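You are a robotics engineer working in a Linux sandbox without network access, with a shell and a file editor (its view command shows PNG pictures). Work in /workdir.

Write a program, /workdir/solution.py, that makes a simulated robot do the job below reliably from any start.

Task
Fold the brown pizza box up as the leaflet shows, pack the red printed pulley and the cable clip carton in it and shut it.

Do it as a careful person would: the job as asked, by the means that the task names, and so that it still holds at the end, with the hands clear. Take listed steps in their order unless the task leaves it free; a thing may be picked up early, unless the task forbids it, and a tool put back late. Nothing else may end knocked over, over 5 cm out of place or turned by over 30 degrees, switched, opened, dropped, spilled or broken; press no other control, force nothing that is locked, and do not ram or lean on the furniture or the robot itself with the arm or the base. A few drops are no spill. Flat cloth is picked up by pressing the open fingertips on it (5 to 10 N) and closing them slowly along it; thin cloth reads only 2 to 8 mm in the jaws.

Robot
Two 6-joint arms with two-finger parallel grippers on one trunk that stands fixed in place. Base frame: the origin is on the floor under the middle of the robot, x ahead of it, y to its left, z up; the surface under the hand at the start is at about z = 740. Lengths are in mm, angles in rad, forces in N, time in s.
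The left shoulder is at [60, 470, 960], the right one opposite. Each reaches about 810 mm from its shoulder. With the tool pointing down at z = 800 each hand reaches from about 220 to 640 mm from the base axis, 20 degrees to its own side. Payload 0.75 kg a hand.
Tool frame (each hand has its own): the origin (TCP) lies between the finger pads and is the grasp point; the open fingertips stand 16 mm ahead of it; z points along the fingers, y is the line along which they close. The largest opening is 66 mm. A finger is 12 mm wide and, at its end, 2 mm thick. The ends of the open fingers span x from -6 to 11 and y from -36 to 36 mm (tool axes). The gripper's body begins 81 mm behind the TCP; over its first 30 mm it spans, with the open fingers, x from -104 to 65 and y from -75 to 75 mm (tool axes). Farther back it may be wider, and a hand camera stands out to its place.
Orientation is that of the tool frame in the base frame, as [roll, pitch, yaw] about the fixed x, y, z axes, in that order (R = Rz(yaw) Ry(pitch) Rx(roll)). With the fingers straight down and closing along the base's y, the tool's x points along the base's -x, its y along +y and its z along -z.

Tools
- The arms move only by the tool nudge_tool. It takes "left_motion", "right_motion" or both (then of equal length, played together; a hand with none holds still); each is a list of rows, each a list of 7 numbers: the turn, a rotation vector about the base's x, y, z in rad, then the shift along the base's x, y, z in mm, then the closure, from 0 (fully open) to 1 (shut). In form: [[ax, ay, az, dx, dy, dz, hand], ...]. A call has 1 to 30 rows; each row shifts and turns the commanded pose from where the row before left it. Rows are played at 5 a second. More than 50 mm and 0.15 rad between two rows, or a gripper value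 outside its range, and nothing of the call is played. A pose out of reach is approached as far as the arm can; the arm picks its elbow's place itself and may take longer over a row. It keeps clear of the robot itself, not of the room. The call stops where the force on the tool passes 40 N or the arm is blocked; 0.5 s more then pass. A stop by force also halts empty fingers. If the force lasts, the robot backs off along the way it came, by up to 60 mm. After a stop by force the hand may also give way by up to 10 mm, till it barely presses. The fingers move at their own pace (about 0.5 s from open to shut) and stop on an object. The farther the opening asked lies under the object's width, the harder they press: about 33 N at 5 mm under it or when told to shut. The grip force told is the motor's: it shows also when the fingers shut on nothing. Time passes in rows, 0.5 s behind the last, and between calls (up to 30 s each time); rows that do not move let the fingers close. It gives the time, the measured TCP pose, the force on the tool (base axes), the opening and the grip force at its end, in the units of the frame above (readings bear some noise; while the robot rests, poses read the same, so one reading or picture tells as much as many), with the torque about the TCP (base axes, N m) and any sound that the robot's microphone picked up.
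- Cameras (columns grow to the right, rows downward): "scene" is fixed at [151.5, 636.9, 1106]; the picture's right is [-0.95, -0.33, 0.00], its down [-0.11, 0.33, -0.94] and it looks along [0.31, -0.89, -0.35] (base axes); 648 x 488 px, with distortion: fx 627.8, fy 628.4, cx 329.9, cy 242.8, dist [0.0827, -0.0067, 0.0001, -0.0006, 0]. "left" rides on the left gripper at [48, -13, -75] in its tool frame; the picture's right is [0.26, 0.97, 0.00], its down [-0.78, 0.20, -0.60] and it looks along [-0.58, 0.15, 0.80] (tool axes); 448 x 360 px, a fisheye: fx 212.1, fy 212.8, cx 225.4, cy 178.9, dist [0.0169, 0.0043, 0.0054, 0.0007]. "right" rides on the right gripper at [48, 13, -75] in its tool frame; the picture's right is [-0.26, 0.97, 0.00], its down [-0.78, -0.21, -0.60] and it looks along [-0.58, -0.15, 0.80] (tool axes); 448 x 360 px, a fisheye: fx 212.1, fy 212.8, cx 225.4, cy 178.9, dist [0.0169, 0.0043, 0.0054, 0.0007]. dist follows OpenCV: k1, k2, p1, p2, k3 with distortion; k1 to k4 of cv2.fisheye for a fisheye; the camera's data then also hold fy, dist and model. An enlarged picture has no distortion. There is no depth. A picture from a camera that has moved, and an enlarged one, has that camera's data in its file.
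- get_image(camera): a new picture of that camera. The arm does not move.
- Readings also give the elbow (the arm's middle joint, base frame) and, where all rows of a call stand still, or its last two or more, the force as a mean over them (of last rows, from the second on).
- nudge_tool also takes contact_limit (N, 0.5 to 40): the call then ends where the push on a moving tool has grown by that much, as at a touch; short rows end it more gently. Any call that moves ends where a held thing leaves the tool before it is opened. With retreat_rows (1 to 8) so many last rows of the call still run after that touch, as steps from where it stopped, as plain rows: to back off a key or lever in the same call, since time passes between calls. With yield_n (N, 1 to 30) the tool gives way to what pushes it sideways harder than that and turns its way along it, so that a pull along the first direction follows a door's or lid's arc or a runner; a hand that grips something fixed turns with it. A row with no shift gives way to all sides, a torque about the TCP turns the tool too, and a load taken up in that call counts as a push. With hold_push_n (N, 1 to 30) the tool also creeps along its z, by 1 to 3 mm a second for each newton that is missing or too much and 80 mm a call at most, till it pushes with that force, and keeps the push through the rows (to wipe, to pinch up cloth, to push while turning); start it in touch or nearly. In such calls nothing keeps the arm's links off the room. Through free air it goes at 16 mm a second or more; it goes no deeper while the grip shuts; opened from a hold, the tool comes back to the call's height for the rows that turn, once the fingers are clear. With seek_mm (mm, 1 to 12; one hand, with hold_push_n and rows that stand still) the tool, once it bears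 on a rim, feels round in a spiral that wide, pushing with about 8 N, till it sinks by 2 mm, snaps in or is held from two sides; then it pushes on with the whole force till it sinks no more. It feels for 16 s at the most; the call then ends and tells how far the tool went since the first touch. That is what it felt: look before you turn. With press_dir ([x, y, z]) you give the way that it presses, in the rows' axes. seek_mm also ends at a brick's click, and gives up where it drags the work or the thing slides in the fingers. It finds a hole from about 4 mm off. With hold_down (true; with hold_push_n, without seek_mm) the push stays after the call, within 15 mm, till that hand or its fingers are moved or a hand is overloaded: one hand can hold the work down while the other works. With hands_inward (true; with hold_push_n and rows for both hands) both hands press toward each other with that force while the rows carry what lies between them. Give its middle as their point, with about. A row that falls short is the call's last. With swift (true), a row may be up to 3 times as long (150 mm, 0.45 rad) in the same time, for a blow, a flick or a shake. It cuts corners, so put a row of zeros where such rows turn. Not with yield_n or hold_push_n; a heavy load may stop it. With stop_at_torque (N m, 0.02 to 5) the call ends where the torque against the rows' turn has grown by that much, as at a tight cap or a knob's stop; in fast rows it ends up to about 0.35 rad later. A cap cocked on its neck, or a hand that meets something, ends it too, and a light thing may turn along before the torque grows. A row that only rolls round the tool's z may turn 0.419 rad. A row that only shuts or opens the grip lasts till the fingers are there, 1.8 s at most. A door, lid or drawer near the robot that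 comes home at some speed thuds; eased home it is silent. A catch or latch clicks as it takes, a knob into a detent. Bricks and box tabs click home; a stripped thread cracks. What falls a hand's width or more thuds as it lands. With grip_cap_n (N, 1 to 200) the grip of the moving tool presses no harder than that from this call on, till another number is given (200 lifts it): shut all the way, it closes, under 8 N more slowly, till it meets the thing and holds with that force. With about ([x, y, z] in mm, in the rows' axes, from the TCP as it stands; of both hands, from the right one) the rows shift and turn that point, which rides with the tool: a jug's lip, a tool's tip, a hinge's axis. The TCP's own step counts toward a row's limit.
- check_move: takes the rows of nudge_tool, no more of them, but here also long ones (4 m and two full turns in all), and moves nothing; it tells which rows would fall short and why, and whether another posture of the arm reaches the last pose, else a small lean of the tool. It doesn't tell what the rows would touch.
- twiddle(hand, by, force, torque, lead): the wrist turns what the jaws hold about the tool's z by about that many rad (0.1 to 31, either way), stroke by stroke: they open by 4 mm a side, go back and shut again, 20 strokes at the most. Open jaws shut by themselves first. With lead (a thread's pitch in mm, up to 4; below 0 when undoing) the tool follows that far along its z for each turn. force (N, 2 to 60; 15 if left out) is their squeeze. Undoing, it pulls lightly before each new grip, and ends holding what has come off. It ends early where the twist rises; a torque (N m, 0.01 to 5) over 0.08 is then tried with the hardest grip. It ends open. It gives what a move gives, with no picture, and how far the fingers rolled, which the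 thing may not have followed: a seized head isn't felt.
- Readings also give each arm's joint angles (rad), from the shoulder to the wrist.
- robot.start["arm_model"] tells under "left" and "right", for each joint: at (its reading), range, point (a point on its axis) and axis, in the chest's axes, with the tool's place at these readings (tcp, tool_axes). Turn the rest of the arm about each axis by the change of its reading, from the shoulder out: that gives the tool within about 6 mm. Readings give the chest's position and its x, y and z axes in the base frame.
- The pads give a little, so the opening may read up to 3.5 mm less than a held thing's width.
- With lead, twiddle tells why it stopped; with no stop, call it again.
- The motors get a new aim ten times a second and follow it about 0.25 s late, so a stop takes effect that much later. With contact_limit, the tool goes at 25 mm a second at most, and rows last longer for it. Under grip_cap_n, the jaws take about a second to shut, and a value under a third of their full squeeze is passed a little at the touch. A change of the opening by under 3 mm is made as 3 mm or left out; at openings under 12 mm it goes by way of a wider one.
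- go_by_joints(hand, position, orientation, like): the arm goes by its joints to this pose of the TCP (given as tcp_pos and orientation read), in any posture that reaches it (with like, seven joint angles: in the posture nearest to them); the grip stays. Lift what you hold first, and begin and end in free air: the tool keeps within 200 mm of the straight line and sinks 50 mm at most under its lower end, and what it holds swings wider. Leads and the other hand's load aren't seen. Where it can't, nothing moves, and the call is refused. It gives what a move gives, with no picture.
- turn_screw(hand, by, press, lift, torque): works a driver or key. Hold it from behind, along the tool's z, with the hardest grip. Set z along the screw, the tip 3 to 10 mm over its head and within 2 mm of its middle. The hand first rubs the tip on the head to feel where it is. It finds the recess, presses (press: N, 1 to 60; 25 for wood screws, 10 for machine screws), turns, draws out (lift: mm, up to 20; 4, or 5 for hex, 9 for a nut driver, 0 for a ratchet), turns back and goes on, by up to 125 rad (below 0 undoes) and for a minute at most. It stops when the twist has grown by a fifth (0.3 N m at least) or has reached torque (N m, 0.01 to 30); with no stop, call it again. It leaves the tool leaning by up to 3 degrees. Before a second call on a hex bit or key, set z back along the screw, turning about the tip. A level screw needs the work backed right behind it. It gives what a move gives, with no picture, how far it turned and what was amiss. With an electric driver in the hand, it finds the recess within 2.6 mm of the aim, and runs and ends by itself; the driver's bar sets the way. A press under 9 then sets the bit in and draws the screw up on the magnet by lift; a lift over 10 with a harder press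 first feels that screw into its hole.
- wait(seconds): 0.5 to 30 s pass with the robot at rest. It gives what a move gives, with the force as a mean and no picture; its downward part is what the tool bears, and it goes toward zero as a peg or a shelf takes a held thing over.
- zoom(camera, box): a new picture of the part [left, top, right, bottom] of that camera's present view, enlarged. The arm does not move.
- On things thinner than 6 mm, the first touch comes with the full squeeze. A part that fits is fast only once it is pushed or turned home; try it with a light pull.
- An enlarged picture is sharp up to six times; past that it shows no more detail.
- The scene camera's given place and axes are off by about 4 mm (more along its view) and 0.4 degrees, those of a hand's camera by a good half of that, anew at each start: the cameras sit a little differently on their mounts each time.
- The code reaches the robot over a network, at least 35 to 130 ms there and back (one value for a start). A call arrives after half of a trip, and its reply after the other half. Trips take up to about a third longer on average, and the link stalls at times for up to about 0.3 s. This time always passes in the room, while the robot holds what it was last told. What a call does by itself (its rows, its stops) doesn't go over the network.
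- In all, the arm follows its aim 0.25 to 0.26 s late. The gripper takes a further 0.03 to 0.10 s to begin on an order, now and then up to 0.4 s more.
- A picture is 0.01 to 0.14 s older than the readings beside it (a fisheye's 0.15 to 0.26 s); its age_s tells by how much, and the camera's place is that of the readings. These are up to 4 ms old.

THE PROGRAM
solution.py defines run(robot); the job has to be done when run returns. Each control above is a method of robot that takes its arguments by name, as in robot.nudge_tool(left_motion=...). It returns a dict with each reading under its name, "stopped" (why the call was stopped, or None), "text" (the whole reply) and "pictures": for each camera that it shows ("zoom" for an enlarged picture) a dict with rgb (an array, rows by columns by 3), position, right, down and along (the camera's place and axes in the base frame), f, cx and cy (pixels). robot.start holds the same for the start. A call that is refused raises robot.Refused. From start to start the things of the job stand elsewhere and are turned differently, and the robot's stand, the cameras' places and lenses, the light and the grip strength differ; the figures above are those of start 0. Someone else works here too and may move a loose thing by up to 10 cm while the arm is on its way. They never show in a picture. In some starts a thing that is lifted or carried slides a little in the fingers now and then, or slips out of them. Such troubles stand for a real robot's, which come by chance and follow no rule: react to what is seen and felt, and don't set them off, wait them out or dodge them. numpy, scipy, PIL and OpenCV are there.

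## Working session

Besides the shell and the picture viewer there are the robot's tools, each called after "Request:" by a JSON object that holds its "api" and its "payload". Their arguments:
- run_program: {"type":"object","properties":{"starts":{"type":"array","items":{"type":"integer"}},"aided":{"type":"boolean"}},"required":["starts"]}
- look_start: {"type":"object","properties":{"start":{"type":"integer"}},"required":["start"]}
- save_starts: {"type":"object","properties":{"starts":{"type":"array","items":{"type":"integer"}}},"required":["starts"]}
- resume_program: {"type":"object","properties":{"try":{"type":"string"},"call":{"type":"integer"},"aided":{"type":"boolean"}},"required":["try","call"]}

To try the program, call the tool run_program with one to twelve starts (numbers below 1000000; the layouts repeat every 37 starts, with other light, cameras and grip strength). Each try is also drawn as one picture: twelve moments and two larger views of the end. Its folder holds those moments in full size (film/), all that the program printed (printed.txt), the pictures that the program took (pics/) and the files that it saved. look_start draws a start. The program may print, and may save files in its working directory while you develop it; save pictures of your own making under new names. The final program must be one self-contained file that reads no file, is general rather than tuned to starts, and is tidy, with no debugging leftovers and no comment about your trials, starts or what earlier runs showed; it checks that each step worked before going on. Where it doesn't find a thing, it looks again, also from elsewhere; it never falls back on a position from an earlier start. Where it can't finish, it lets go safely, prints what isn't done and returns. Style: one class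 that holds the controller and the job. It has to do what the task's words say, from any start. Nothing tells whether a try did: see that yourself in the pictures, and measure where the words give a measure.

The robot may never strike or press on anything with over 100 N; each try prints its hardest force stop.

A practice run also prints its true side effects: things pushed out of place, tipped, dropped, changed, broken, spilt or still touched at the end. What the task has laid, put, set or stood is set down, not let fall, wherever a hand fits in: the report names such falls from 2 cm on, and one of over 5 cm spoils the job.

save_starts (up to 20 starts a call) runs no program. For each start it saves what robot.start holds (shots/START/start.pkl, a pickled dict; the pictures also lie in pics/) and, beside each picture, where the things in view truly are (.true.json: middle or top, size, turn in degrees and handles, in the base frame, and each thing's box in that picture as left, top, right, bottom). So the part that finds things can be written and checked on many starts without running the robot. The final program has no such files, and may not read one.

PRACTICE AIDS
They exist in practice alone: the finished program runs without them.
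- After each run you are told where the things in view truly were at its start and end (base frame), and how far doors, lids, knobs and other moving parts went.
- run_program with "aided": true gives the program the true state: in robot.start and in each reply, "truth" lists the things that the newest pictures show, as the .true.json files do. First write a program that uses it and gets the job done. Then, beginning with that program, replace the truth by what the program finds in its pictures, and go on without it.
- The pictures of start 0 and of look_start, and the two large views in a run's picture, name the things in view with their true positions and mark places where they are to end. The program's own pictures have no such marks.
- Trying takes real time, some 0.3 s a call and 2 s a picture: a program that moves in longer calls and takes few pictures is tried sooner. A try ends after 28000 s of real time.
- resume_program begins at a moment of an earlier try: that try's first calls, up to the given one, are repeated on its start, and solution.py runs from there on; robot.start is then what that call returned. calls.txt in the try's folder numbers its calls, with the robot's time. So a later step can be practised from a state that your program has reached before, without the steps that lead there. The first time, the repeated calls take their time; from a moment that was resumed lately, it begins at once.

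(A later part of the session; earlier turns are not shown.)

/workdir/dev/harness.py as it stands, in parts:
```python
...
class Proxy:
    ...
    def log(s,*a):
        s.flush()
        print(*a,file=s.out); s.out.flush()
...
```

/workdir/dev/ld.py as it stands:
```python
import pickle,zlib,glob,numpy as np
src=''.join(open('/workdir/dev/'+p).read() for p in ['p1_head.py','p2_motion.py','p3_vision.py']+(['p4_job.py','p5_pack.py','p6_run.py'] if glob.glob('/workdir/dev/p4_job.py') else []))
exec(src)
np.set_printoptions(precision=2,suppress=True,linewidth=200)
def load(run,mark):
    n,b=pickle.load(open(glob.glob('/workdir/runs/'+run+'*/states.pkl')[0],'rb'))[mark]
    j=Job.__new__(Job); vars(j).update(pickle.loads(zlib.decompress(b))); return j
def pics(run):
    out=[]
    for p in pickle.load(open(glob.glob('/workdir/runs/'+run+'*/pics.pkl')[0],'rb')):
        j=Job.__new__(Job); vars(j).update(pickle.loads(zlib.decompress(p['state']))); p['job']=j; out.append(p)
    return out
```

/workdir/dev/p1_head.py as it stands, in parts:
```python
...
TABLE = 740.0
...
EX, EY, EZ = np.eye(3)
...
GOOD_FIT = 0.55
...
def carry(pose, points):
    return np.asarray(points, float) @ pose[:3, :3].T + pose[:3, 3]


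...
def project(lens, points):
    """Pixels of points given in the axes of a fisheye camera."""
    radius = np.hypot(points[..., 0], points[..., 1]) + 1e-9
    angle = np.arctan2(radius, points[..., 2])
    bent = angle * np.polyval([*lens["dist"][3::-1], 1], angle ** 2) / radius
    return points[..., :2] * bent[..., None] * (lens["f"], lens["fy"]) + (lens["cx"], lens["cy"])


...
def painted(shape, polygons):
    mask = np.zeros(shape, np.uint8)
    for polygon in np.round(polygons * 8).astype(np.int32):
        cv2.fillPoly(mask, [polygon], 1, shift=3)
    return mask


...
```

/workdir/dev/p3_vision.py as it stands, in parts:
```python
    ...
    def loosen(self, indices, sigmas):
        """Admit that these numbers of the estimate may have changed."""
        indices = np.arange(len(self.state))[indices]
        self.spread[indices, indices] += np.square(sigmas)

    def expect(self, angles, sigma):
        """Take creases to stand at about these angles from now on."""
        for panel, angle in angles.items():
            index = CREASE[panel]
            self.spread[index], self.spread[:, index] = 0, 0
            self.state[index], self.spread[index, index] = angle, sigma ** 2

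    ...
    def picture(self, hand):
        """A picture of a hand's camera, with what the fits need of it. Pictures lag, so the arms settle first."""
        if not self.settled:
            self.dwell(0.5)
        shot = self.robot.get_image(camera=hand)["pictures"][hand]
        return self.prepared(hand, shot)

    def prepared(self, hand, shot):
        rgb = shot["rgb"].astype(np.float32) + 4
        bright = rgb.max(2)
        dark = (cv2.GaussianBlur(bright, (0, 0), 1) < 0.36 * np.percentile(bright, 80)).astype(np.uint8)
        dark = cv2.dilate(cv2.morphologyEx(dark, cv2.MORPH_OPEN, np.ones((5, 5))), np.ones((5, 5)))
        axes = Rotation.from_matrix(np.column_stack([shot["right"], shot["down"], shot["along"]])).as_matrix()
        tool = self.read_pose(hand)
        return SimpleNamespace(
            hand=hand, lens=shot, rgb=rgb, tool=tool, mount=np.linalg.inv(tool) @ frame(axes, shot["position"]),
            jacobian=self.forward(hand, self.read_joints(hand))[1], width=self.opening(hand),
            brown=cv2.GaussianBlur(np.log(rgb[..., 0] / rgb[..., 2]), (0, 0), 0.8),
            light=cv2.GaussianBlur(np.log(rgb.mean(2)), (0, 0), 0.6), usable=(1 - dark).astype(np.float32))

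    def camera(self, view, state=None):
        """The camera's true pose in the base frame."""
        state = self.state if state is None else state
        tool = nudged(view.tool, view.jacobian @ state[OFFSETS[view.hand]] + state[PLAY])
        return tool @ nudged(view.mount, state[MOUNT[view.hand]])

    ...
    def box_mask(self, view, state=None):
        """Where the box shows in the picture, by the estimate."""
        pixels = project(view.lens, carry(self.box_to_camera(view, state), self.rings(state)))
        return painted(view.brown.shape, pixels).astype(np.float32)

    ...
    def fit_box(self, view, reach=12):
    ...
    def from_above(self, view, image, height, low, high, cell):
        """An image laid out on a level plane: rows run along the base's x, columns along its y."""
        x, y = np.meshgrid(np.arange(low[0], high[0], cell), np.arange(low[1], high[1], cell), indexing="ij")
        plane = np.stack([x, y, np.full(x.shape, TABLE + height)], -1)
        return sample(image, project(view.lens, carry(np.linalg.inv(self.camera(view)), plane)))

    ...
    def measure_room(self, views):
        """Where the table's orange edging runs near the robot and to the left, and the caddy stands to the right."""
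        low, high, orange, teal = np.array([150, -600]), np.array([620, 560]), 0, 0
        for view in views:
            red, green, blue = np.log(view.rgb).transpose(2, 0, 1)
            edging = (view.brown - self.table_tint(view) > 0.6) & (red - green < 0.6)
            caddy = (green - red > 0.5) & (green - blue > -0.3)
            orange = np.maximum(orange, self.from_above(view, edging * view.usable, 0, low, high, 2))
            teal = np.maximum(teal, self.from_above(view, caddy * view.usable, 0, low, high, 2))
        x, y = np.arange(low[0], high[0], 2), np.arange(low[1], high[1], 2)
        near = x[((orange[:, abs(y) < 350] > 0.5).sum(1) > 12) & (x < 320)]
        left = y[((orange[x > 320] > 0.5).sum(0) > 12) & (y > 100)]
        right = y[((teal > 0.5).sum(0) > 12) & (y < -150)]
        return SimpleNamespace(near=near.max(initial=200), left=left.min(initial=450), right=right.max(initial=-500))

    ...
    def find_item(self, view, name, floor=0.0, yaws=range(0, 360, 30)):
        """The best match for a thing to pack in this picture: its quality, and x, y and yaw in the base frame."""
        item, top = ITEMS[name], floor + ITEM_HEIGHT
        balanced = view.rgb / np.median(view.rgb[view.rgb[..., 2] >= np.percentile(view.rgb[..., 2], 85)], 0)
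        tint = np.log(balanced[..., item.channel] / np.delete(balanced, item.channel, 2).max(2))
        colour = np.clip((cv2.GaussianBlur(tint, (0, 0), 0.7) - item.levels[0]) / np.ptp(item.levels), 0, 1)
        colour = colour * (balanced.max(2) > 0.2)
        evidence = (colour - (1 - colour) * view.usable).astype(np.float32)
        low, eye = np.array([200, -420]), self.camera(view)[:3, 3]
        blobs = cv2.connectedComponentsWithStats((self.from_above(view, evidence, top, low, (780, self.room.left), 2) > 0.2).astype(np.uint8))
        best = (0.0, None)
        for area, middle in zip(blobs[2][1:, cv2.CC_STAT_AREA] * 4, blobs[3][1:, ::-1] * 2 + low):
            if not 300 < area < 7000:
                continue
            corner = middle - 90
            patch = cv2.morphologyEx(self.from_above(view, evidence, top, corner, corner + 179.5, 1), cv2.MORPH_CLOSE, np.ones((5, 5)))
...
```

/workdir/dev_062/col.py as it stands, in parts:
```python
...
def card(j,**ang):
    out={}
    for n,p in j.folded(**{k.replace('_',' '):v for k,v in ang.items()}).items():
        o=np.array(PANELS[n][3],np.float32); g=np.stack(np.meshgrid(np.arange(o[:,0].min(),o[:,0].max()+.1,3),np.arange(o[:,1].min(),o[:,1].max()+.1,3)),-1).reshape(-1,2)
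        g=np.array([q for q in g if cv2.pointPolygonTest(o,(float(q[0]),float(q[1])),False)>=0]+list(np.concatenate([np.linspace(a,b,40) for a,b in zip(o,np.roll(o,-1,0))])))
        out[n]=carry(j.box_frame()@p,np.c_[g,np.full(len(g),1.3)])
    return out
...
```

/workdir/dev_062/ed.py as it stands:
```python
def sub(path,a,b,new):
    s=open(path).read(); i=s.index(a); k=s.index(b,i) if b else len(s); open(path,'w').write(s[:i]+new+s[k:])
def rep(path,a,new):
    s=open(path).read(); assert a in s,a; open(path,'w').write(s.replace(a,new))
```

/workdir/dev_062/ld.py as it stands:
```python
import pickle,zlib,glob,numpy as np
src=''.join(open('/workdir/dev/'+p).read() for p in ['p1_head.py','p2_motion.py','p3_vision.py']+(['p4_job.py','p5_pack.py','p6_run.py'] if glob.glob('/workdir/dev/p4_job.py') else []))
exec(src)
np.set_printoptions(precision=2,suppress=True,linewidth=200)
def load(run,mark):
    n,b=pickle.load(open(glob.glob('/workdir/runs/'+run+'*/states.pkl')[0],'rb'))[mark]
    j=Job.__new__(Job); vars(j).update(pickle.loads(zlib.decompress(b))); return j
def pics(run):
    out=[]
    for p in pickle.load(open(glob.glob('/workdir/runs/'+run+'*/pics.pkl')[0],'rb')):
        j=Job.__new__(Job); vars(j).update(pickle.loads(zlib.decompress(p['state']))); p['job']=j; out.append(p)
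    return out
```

View /tmp/m.png

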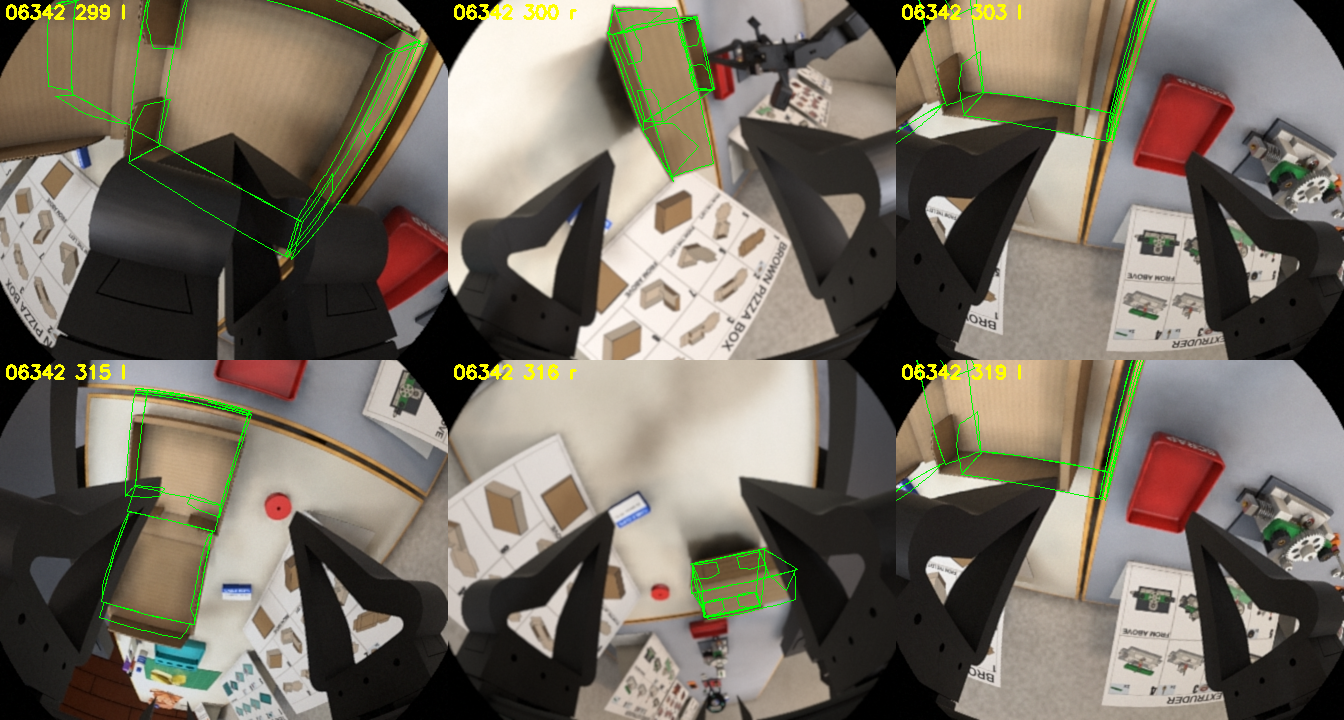

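```bash
cd /workdir/dev; cat > t24.py <<'E'
from ld import *
np.set_printoptions(precision=2,suppress=True,linewidth=200)
for run in sorted(glob.glob('/workdir/runs/063_start*'))+sorted(glob.glob('/workdir/runs/062_start*')):
    name=run.split('/')[-1]; ps=pics(name); E=[];C=[];CB=[];EB=[]
    for k,p in enumerate(ps[:-1]):
        j=ps[k+1]['job']
        if j.room is None or p['cam']!='left': continue
        v=j.prepared(p['cam'],p['pic'])
        lg=np.log(v.rgb); yel=cv2.GaussianBlur(2*lg[...,1]-lg[...,0]-lg[...,2],(0,0),0.8)
        b,y,u=(j.from_above(v,im,0,(260,-250),(640,250),5) for im in (v.brown,yel,v.usable))
        if (u>.99).sum()<50: continue
        t=np.percentile(b[u>.99],15); sel=(u>.99)&(abs(b-t)<0.05); ty=np.median(y[sel])
        m=cv2.erode(j.box_mask(v),np.ones((13,13)))*v.usable>0
        if m.sum()>5000: C.append(np.percentile(yel[m]-ty,[5,50,95,99.5]))
        e=j.from_above(v,yel-ty,0,(300,j.room.left-6),(600,j.room.left+14),1); u=j.from_above(v,v.usable,0,(300,j.room.left-6),(600,j.room.left+14),1)
        ok=u.min(1)>0.5
        if ok.sum()>60: E.append(np.percentile(e[ok].max(1),[20,50,80]))
    print(name,'card',np.median(C,0),'max',np.max(C,0),'edging',np.median(E,0) if E else None,len(E))
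E
python3 t24.py
```

```text
063_start11 card [0.01 0.04 0.06 0.1 ] max [0.03 0.06 0.18 1.11] edging [0.17 0.23 0.31] 23
063_start12 card [0.01 0.03 0.06 0.1 ] max [0.02 0.05 0.1  1.05] edging [0.4  0.46 0.63] 13
063_start15 card [-0.    0.03  0.06  0.1 ] max [0.01 0.04 0.9  1.69] edging [0.33 0.37 0.42] 13
063_start17 card [-0.03  0.01  0.05  0.08] max [0.02 0.05 0.77 1.5 ] edging [0.26 0.33 0.42] 14
063_start37 card [0.01 0.03 0.06 0.1 ] max [0.02 0.05 0.84 1.69] edging [0.36 0.43 0.46] 13
063_start38 card [0.01 0.04 0.06 0.1 ] max [0.03 0.06 0.73 1.74] edging [0.04 0.06 0.42] 18
063_start39 card [0.01 0.03 0.06 0.09] max [0.03 0.05 0.58 1.42] edging [0.39 0.43 0.49] 13
063_start40 card [0.01 0.04 0.08 0.12] max [0.04 0.07 0.99 1.73] edging [0.26 0.27 0.39] 12
063_start41 card [0.01 0.04 0.06 0.09] max [0.04 0.06 0.65 1.68] edging [0.34 0.38 0.42] 14
063_start42 card [0.01 0.03 0.06 0.09] max [0.04 0.06 0.14 0.23] edging [0.24 0.25 0.26] 12
063_start43 card [0.01 0.04 0.07 0.11] max [0.06 0.1  0.15 0.71] edging [0.04 0.22 0.4 ] 19
063_start44 card [0.01 0.03 0.06 0.09] max [0.02 0.05 0.09 0.12] edging [0.93 0.99 1.06] 7
062_start10 card [0.   0.03 0.06 0.08] max [0.02 0.05 0.67 1.65] edging [0.04 0.2  0.31] 18
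062_start11 card [0.01 0.04 0.08 0.1 ] max [0.02 0.09 0.18 0.61] edging [0.05 0.06 0.3 ] 23
062_start12 card [-0.02  0.02  0.06  0.1 ] max [0.02 0.05 0.11 1.05] edging [0.54 0.61 0.71] 28
062_start13 card [0.01 0.04 0.07 0.13] max [0.02 0.06 0.79 1.85] edging [0.06 0.08 0.32] 18
062_start14 card [-0.    0.02  0.05  0.08] max [0.02 0.04 0.83 1.3 ] edging [0.5  0.54 0.66] 14
062_start15 card [0.   0.03 0.06 0.09] max [0.01 0.04 0.09 0.11] edging [0.24 0.28 0.39] 6
062_start16 card [0.01 0.03 0.05 0.07] max [0.03 0.06 0.71 1.62] edging [0.23 0.26 0.3 ] 14
062_start17 card [-0.02  0.    0.02  0.06] max [0.02 0.05 0.09 0.17] edging [0.22 0.29 0.34] 9
062_start18 card [-0.01  0.02  0.05  0.1 ] max [0.01 0.04 0.09 0.98] edging [0.25 0.26 0.28] 14
062_start19 card [-0.02  0.01  0.05  0.08] max [0.05 0.07 0.8  1.1 ] edging [0.62 0.76 0.92] 17
```

```bash
cd /workdir/dev; cp -r /workdir/dev /workdir/dev_063 2>/dev/null; cat ed.py; python3 - <<'E'
from ed import *
P='p3_vision.py'
s=open(P).read()
s=s.replace('''        axes = Rotation.from_matrix(np.column_stack([shot["right"]''','''        yellow = cv2.GaussianBlur(np.log(rgb[..., 1] ** 2 / rgb[..., 0] / rgb[..., 2]), (0, 0), 1) * (1 - dark)
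        edging = (yellow - np.median(yellow[dark == 0]) > 0.12).astype(np.uint8) * (1 - dark)
        axes = Rotation.from_matrix(np.column_stack([shot["right"]''')
s=s.replace('''            light=cv2.GaussianBlur(np.log(rgb.mean(2)), (0, 0), 0.6), usable=(1 - dark).astype(np.float32))''',
'''            light=cv2.GaussianBlur(np.log(rgb.mean(2)), (0, 0), 0.6), lit=(1 - dark).astype(np.float32),
            usable=((1 - dark) * (1 - cv2.dilate(edging, np.ones((5, 5))))).astype(np.float32))''')
s=s.replace('edging * view.usable','edging * view.lit').replace('caddy * view.usable','caddy * view.lit').replace('(1 - colour) * view.usable','(1 - colour) * view.lit')
open(P,'w').write(s)
E
cat > t25.py <<'E'
from ld import *
import sys
ims=[]
for spec in ' '.join(sys.argv[1:]).split(','):
    a=spec.split(); ps=pics(a[0]); sel=[int(x) for x in a[1:]]
    for k,p in enumerate(ps):
        if p['n'] not in sel: continue
        v=p['job'].prepared(p['cam'],p['pic']); im=np.ascontiguousarray(p['pic']['rgb'][...,::-1]).copy()
        im[(v.lit>0)&(v.usable==0)]=(255,0,255); ims.append(im)
while len(ims)%3: ims.append(ims[0]*0)
cv2.imwrite('/tmp/m.png',np.vstack([np.hstack(ims[i:i+3]) for i in range(0,len(ims),3)]))
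E
python3 t25.py "063_start42 299 300 303 315 316 2, 063_start11 2 3, 063_start44 2 3"; grep pic ../runs/063_start11/log.txt | head -3 | cut -c1-40
```

```text
def sub(path,a,b,new):
    s=open(path).read(); i=s.index(a); k=s.index(b,i) if b else len(s); open(path,'w').write(s[:i]+new+s[k:])
def rep(path,a,new):
    s=open(path).read(); assert a in s,a; open(path,'w').write(s.replace(a,new))
#3 pic left box[378 -65 741] 28 
#4 pic right box[378 -65 741] 28 
#13 pic left box[359 48 742] 3 
```

View /tmp/m.png

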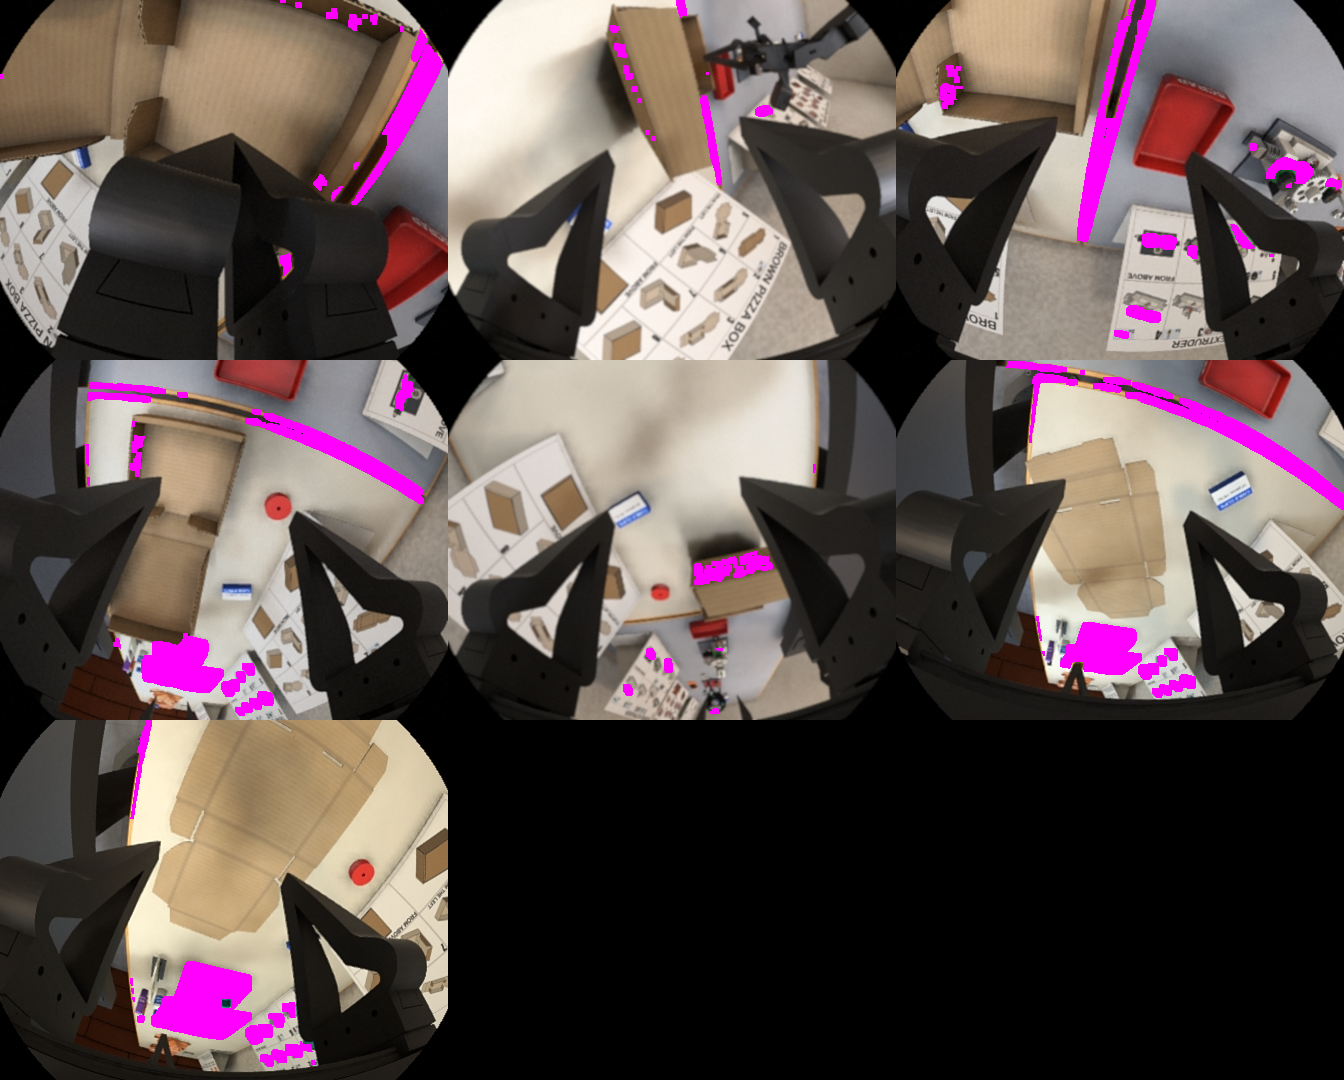

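```bash
cd /workdir/dev; cp ../dev_063/p3_vision.py . ; python3 - <<'E'
from ed import *
P='p3_vision.py'
rep(P,'''        return self.prepared(hand, shot)
''','''        return self.without_edging(self.prepared(hand, shot))
''')
rep(P,'''    def camera(self, view, state=None):''','''    def without_edging(self, view):
        """Blank out the table's orange edging, once its place is known, since it looks much like card."""
        if self.room:
            near, left, ends = self.room.near, self.room.left, np.linspace(0, 1, 40)[:, None]
            strips = [np.r_[a + ends * way, (a + width + ends * way)[::-1]] + TABLE * EZ for a, way, width in (
                (np.array([near - 20, left - 4, 0]), 550 * EX, 40 * EY), (np.array([near - 16, left, 0]), -700 * EY, 20 * EX))]
            pixels = project(view.lens, carry(np.linalg.inv(self.camera(view)), strips))
            view.usable *= 1 - cv2.dilate(painted(view.usable.shape, pixels), np.ones((3, 3)))
        return view

    def camera(self, view, state=None):''')
E
cat > t25.py <<'E'
from ld import *
import sys
ims=[]
for spec in ' '.join(sys.argv[1:]).split(','):
    a=spec.split(); ps=pics(a[0]); sel=[int(x) for x in a[1:]]
    for k,p in enumerate(ps):
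        if p['n'] not in sel and -k not in sel: continue
        j=p['job']; print(a[0],p['n'],j.room)
        v=j.prepared(p['cam'],p['pic']); u=v.usable.copy(); j.without_edging(v); im=np.ascontiguousarray(p['pic']['rgb'][...,::-1]).copy()
        m=(u>0)&(v.usable==0); im[m]=im[m]*0.7+np.array((255,0,255))*0.3; ims.append(im)
while len(ims)%3: ims.append(ims[0]*0)
cv2.imwrite('/tmp/m.png',np.vstack([np.hstack(ims[i:i+3]) for i in range(0,len(ims),3)]))
E
python3 t25.py "063_start42 299 303 315, 063_start11 -2, 063_start38 -2, 063_start43 -2, 063_start44 -2, 063_start12 -2, 063_start40 -2"; python3 - <<'E'
from ld import *
for run in sorted(glob.glob('/workdir/runs/06[23]_start*')):
    name=run.split('/')[-1]; print(name, load(name,'s2').room)
E
```

```text
063_start42 299 namespace(near=np.int64(200), left=np.int64(254), right=np.int64(-424))
063_start42 303 namespace(near=np.int64(200), left=np.int64(254), right=np.int64(-424))
063_start42 315 namespace(near=np.int64(200), left=np.int64(254), right=np.int64(-424))
063_start11 13 namespace(near=np.int64(244), left=np.int64(202), right=np.int64(-472))
063_start38 14 namespace(near=np.int64(200), left=np.int64(206), right=np.int64(-468))
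063_start43 13 namespace(near=np.int64(242), left=np.int64(204), right=np.int64(-472))
063_start44 14 namespace(near=np.int64(200), left=np.int64(408), right=np.int64(-268))
063_start12 13 namespace(near=np.int64(200), left=np.int64(304), right=np.int64(-372))
063_start40 13 namespace(near=np.int64(200), left=np.int64(254), right=np.int64(-414))
062_start10 namespace(near=np.int64(200), left=np.int64(204), right=np.int64(-472))
062_start11 namespace(near=np.int64(240), left=np.int64(198), right=np.int64(-478))
062_start12 namespace(near=np.int64(200), left=np.int64(306), right=np.int64(-372))
062_start13 namespace(near=np.int64(200), left=np.int64(204), right=np.int64(-464))
062_start14 namespace(near=np.int64(200), left=np.int64(308), right=np.int64(-370))
062_start15 namespace(near=np.int64(200), left=np.int64(306), right=np.int64(-372))
062_start16 namespace(near=np.int64(200), left=np.int64(254), right=np.int64(-424))
062_start17 namespace(near=np.int64(200), left=np.int64(254), right=np.int64(-424))
062_start18 namespace(near=np.int64(200), left=np.int64(246), right=np.int64(-428))
062_start19 namespace(near=np.int64(200), left=np.int64(306), right=np.int64(-372))
063_start11 namespace(near=np.int64(244), left=np.int64(202), right=np.int64(-472))
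063_start12 namespace(near=np.int64(200), left=np.int64(304), right=np.int64(-372))
063_start15 namespace(near=np.int64(200), left=np.int64(306), right=np.int64(-372))
063_start17 namespace(near=np.int64(200), left=np.int64(254), right=np.int64(-424))
063_start37 namespace(near=np.int64(200), left=np.int64(258), right=np.int64(-422))
063_start38 namespace(near=np.int64(200), left=np.int64(206), right=np.int64(-468))
063_start39 namespace(near=np.int64(230), left=np.int64(300), right=np.int64(-376))
063_start40 namespace(near=np.int64(200), left=np.int64(254), right=np.int64(-414))
063_start41 namespace(near=np.int64(200), left=np.int64(258), right=np.int64(-420))
063_start42 namespace(near=np.int64(200), left=np.int64(254), right=np.int64(-424))
063_start43 namespace(near=np.int64(242), left=np.int64(204), right=np.int64(-472))
063_start44 namespace(near=np.int64(200), left=np.int64(408), right=np.int64(-268))
```

View /tmp/m.png

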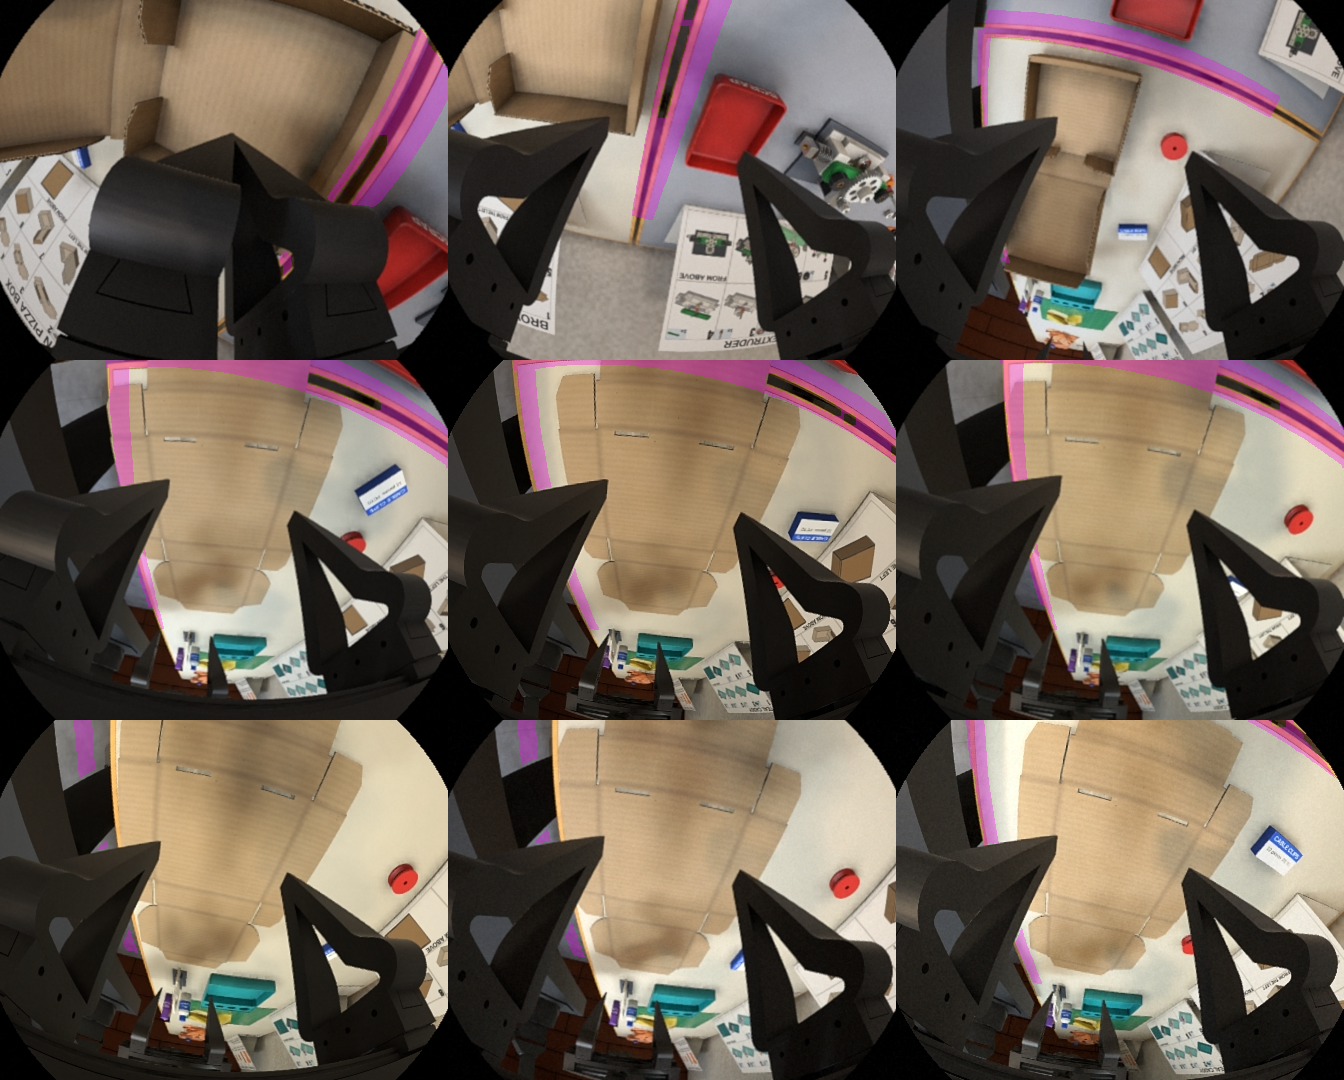

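```bash
cd /workdir/dev; python3 - <<'E'
from ed import *
P='p3_vision.py'
sub(P,'    def without_edging','    def camera(self','''    def without_edging(self, view):
        """Blank out the orange edging between this table and the next, which looks much like card."""
        if self.room:
            edge = np.linspace((160, self.room.left - 4, TABLE), (850, self.room.left - 4, TABLE), 40)
            pixels = project(view.lens, carry(np.linalg.inv(self.camera(view)), [np.r_[edge, edge[::-1] + 32 * EY]]))
            view.usable *= 1 - cv2.dilate(painted(view.usable.shape, pixels), np.ones((3, 3)))
        return view

''')
E
cat > t26.py <<'E'
from ld import *
import sys,copy
from multiprocessing import Pool
N={'right side':'near wall','left side':'far wall','right front ear':'near front ear','left front ear':'far front ear','right back ear':'near back ear','left back ear':'far back ear','front wall':'front','wall top':'rim','inner wall':'inner','back wall':'back','lid':'lid','right lid wing':'near wing','left lid wing':'far wing','lid flap':'flap'}
def one(name):
    cv2.setNumThreads(1)
    ps=pics(name); out=[]; T={}; rng=np.random.default_rng(1)
    for k,p in enumerate(ps):
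        for t in p['truth'] or []: T[t['name']]=t
        j=p['job']
        if j.room is None or not any(t['name']=='brown pizza box' for t in p['truth'] or []): continue
        b=T['brown pizza box']; true=np.r_[b['centre'][:2],b['yaw']%360-180]
        if true[2]<-45: continue
        j.expect({n:T['brown pizza box '+k]['now'] for k,n in N.items() if 'brown pizza box '+k in T},3)
        j.state[:3]=true+np.r_[0,10,0]; j.loosen(slice(0,3),[8,8,3]); row=[]
        for mask in (0,1):
            q=copy.deepcopy(j); v=q.prepared(p['cam'],p['pic'])
            if mask: q.without_edging(v)
            sh=q.fit_box(v,28); row+= [sh,*(q.state[:3]-true)]
        out.append((name,p['n'],p['cam'],np.array(row)))
    return out
if __name__=='__main__':
    names=[r.split('/')[-1] for r in sorted(glob.glob('/workdir/runs/063_start*'))]
    R=sum(Pool(8).map(one,names),[]); A=np.array([r[3] for r in R])
    for m in (0,4):
        ok=A[:,m]>GOOD_FIT; e=np.hypot(A[:,m+1],A[:,m+2]); print('ok',ok.mean(),'bad',(ok&(e>12)).sum(),'of',len(A),'median',np.median(e[ok]))
    for r in R:
        a=r[3]
        if (a[0]>GOOD_FIT)!=(a[4]>GOOD_FIT) or abs(np.hypot(a[1],a[2])-np.hypot(a[5],a[6]))>5 or (a[4]>GOOD_FIT and np.hypot(a[5],a[6])>12): print(*r)
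E
nproc; time python3 t26.py
```

```text
2
ok 0.9937759336099585 bad 30 of 482 median 3.8299344879434942
ok 0.991701244813278 bad 8 of 482 median 3.6042766644490953
063_start12 26 right [  0.93 -12.58  -3.13  -0.34   0.93 -12.58  -3.13  -0.34]
063_start15 197 right [  0.88   0.84 -15.85  -0.01   1.     2.09  -0.06   0.01]
063_start15 431 right [ 0.94 -0.88 -7.16  1.45  0.98 -0.54 -0.84  0.91]
063_start17 182 left [ 0.69 -5.22 27.66 -0.26  0.99 -4.88 -2.02  0.33]
063_start17 215 left [ 0.68 -7.57 25.6   0.69  0.96 -3.14 -1.9   0.04]
063_start17 222 left [ 0.63 -6.26 27.16 -0.31  0.97 -3.68 -2.99 -0.04]
063_start17 320 left [ 0.7  -6.66 12.86  0.6   0.99  0.37 -5.37  0.34]
063_start37 178 left [ 0.74 -1.83 26.8  -0.41  0.92  0.56 -2.35 -0.35]
063_start37 212 left [ 0.73 -5.72 24.87 -0.51  0.94 -0.31 -2.43 -1.1 ]
063_start37 219 left [ 0.75 -3.05 26.15 -1.66  0.94  1.11 -3.1  -1.15]
063_start37 312 left [ 0.88  0.22  7.46 -3.06  0.94  0.85  0.66 -1.69]
063_start37 395 right [ 0.65 24.32 12.49 -5.96  0.97  3.6  -0.08 -0.32]
063_start38 90 left [ 0.88 -2.8  19.82 -0.67  0.98 -3.57  3.58 -0.28]
063_start38 166 left [ 0.96 -4.48 -0.93 -0.27  0.54  0.   10.    0.  ]
063_start38 200 left [ 0.89 -4.29  0.07 -0.33  0.52  0.   10.    0.  ]
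063_start39 64 right [  0.64 -15.18  -1.92   3.18   0.64 -15.18  -1.92   3.18]
063_start39 389 right [ 0.51  0.   10.    0.    0.88 -0.36 -3.39 -0.23]
063_start39 399 right [ 0.6   3.65 38.87 -2.17  0.94  1.77 -4.25 -0.64]
063_start40 168 left [ 0.78 -1.2  28.56 -1.85  0.96  3.27 -0.23 -0.71]
063_start40 203 left [ 0.72 -2.2  29.33 -0.8   0.94  2.76 -1.83 -0.33]
063_start40 385 right [ 0.69 19.18  8.58 -4.55  0.78 18.47  8.13 -4.39]
063_start41 111 left [ 0.64  0.82 26.82  0.55  1.   -0.37  2.13  0.62]
063_start41 342 left [ 0.92 -0.97 10.34 -2.16  1.   -0.02  3.13 -0.4 ]
063_start41 425 right [ 0.75 15.4  16.82 -3.52  0.77 15.24 16.69 -3.32]
063_start42 167 left [ 0.74 -2.36 26.66 -0.55  0.96  0.77 -1.36  0.08]
063_start42 200 left [ 0.75 -3.35 25.55 -0.29  0.92  1.49 -1.31 -0.89]
063_start42 207 left [ 0.78 -3.85 24.48 -0.38  0.96  1.25 -1.73 -0.44]
063_start42 303 left [ 0.71 -1.91 26.48 -0.64  0.95  5.69 -3.94  0.04]
063_start42 315 left [ 0.87  5.82 26.78  0.12  0.93  5.48 -4.61 -0.02]
063_start42 331 left [ 0.89  2.16 25.71 -0.43  0.93  2.99 -5.68 -0.41]
063_start42 332 right [ 0.77  0.47 20.6  -0.82  0.76  0.39 20.52 -0.82]
063_start42 347 left [ 0.89  0.87 27.63 -0.35  0.93  2.8  -3.33 -0.84]
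063_start42 348 right [ 0.78  1.33 25.12 -1.07  0.75  0.95 24.33 -0.96]
063_start43 93 left [ 0.9   1.84 12.55  0.12  0.97  0.79 -0.32  0.46]
063_start43 397 right [ 0.65 -1.22  8.87  1.46  0.62  4.93 15.68 -0.55]
063_start43 400 right [ 0.7  19.99 10.77 -4.5   0.7  19.99 10.77 -4.5 ]
real	1m11.072s
user	2m17.314s
sys	0m1.043s
```

```bash
cd /workdir/dev; python3 t25.py "063_start38 166 200 90, 063_start40 385, 063_start41 425, 063_start43 387" >/dev/null
```

```text
(no output)
```

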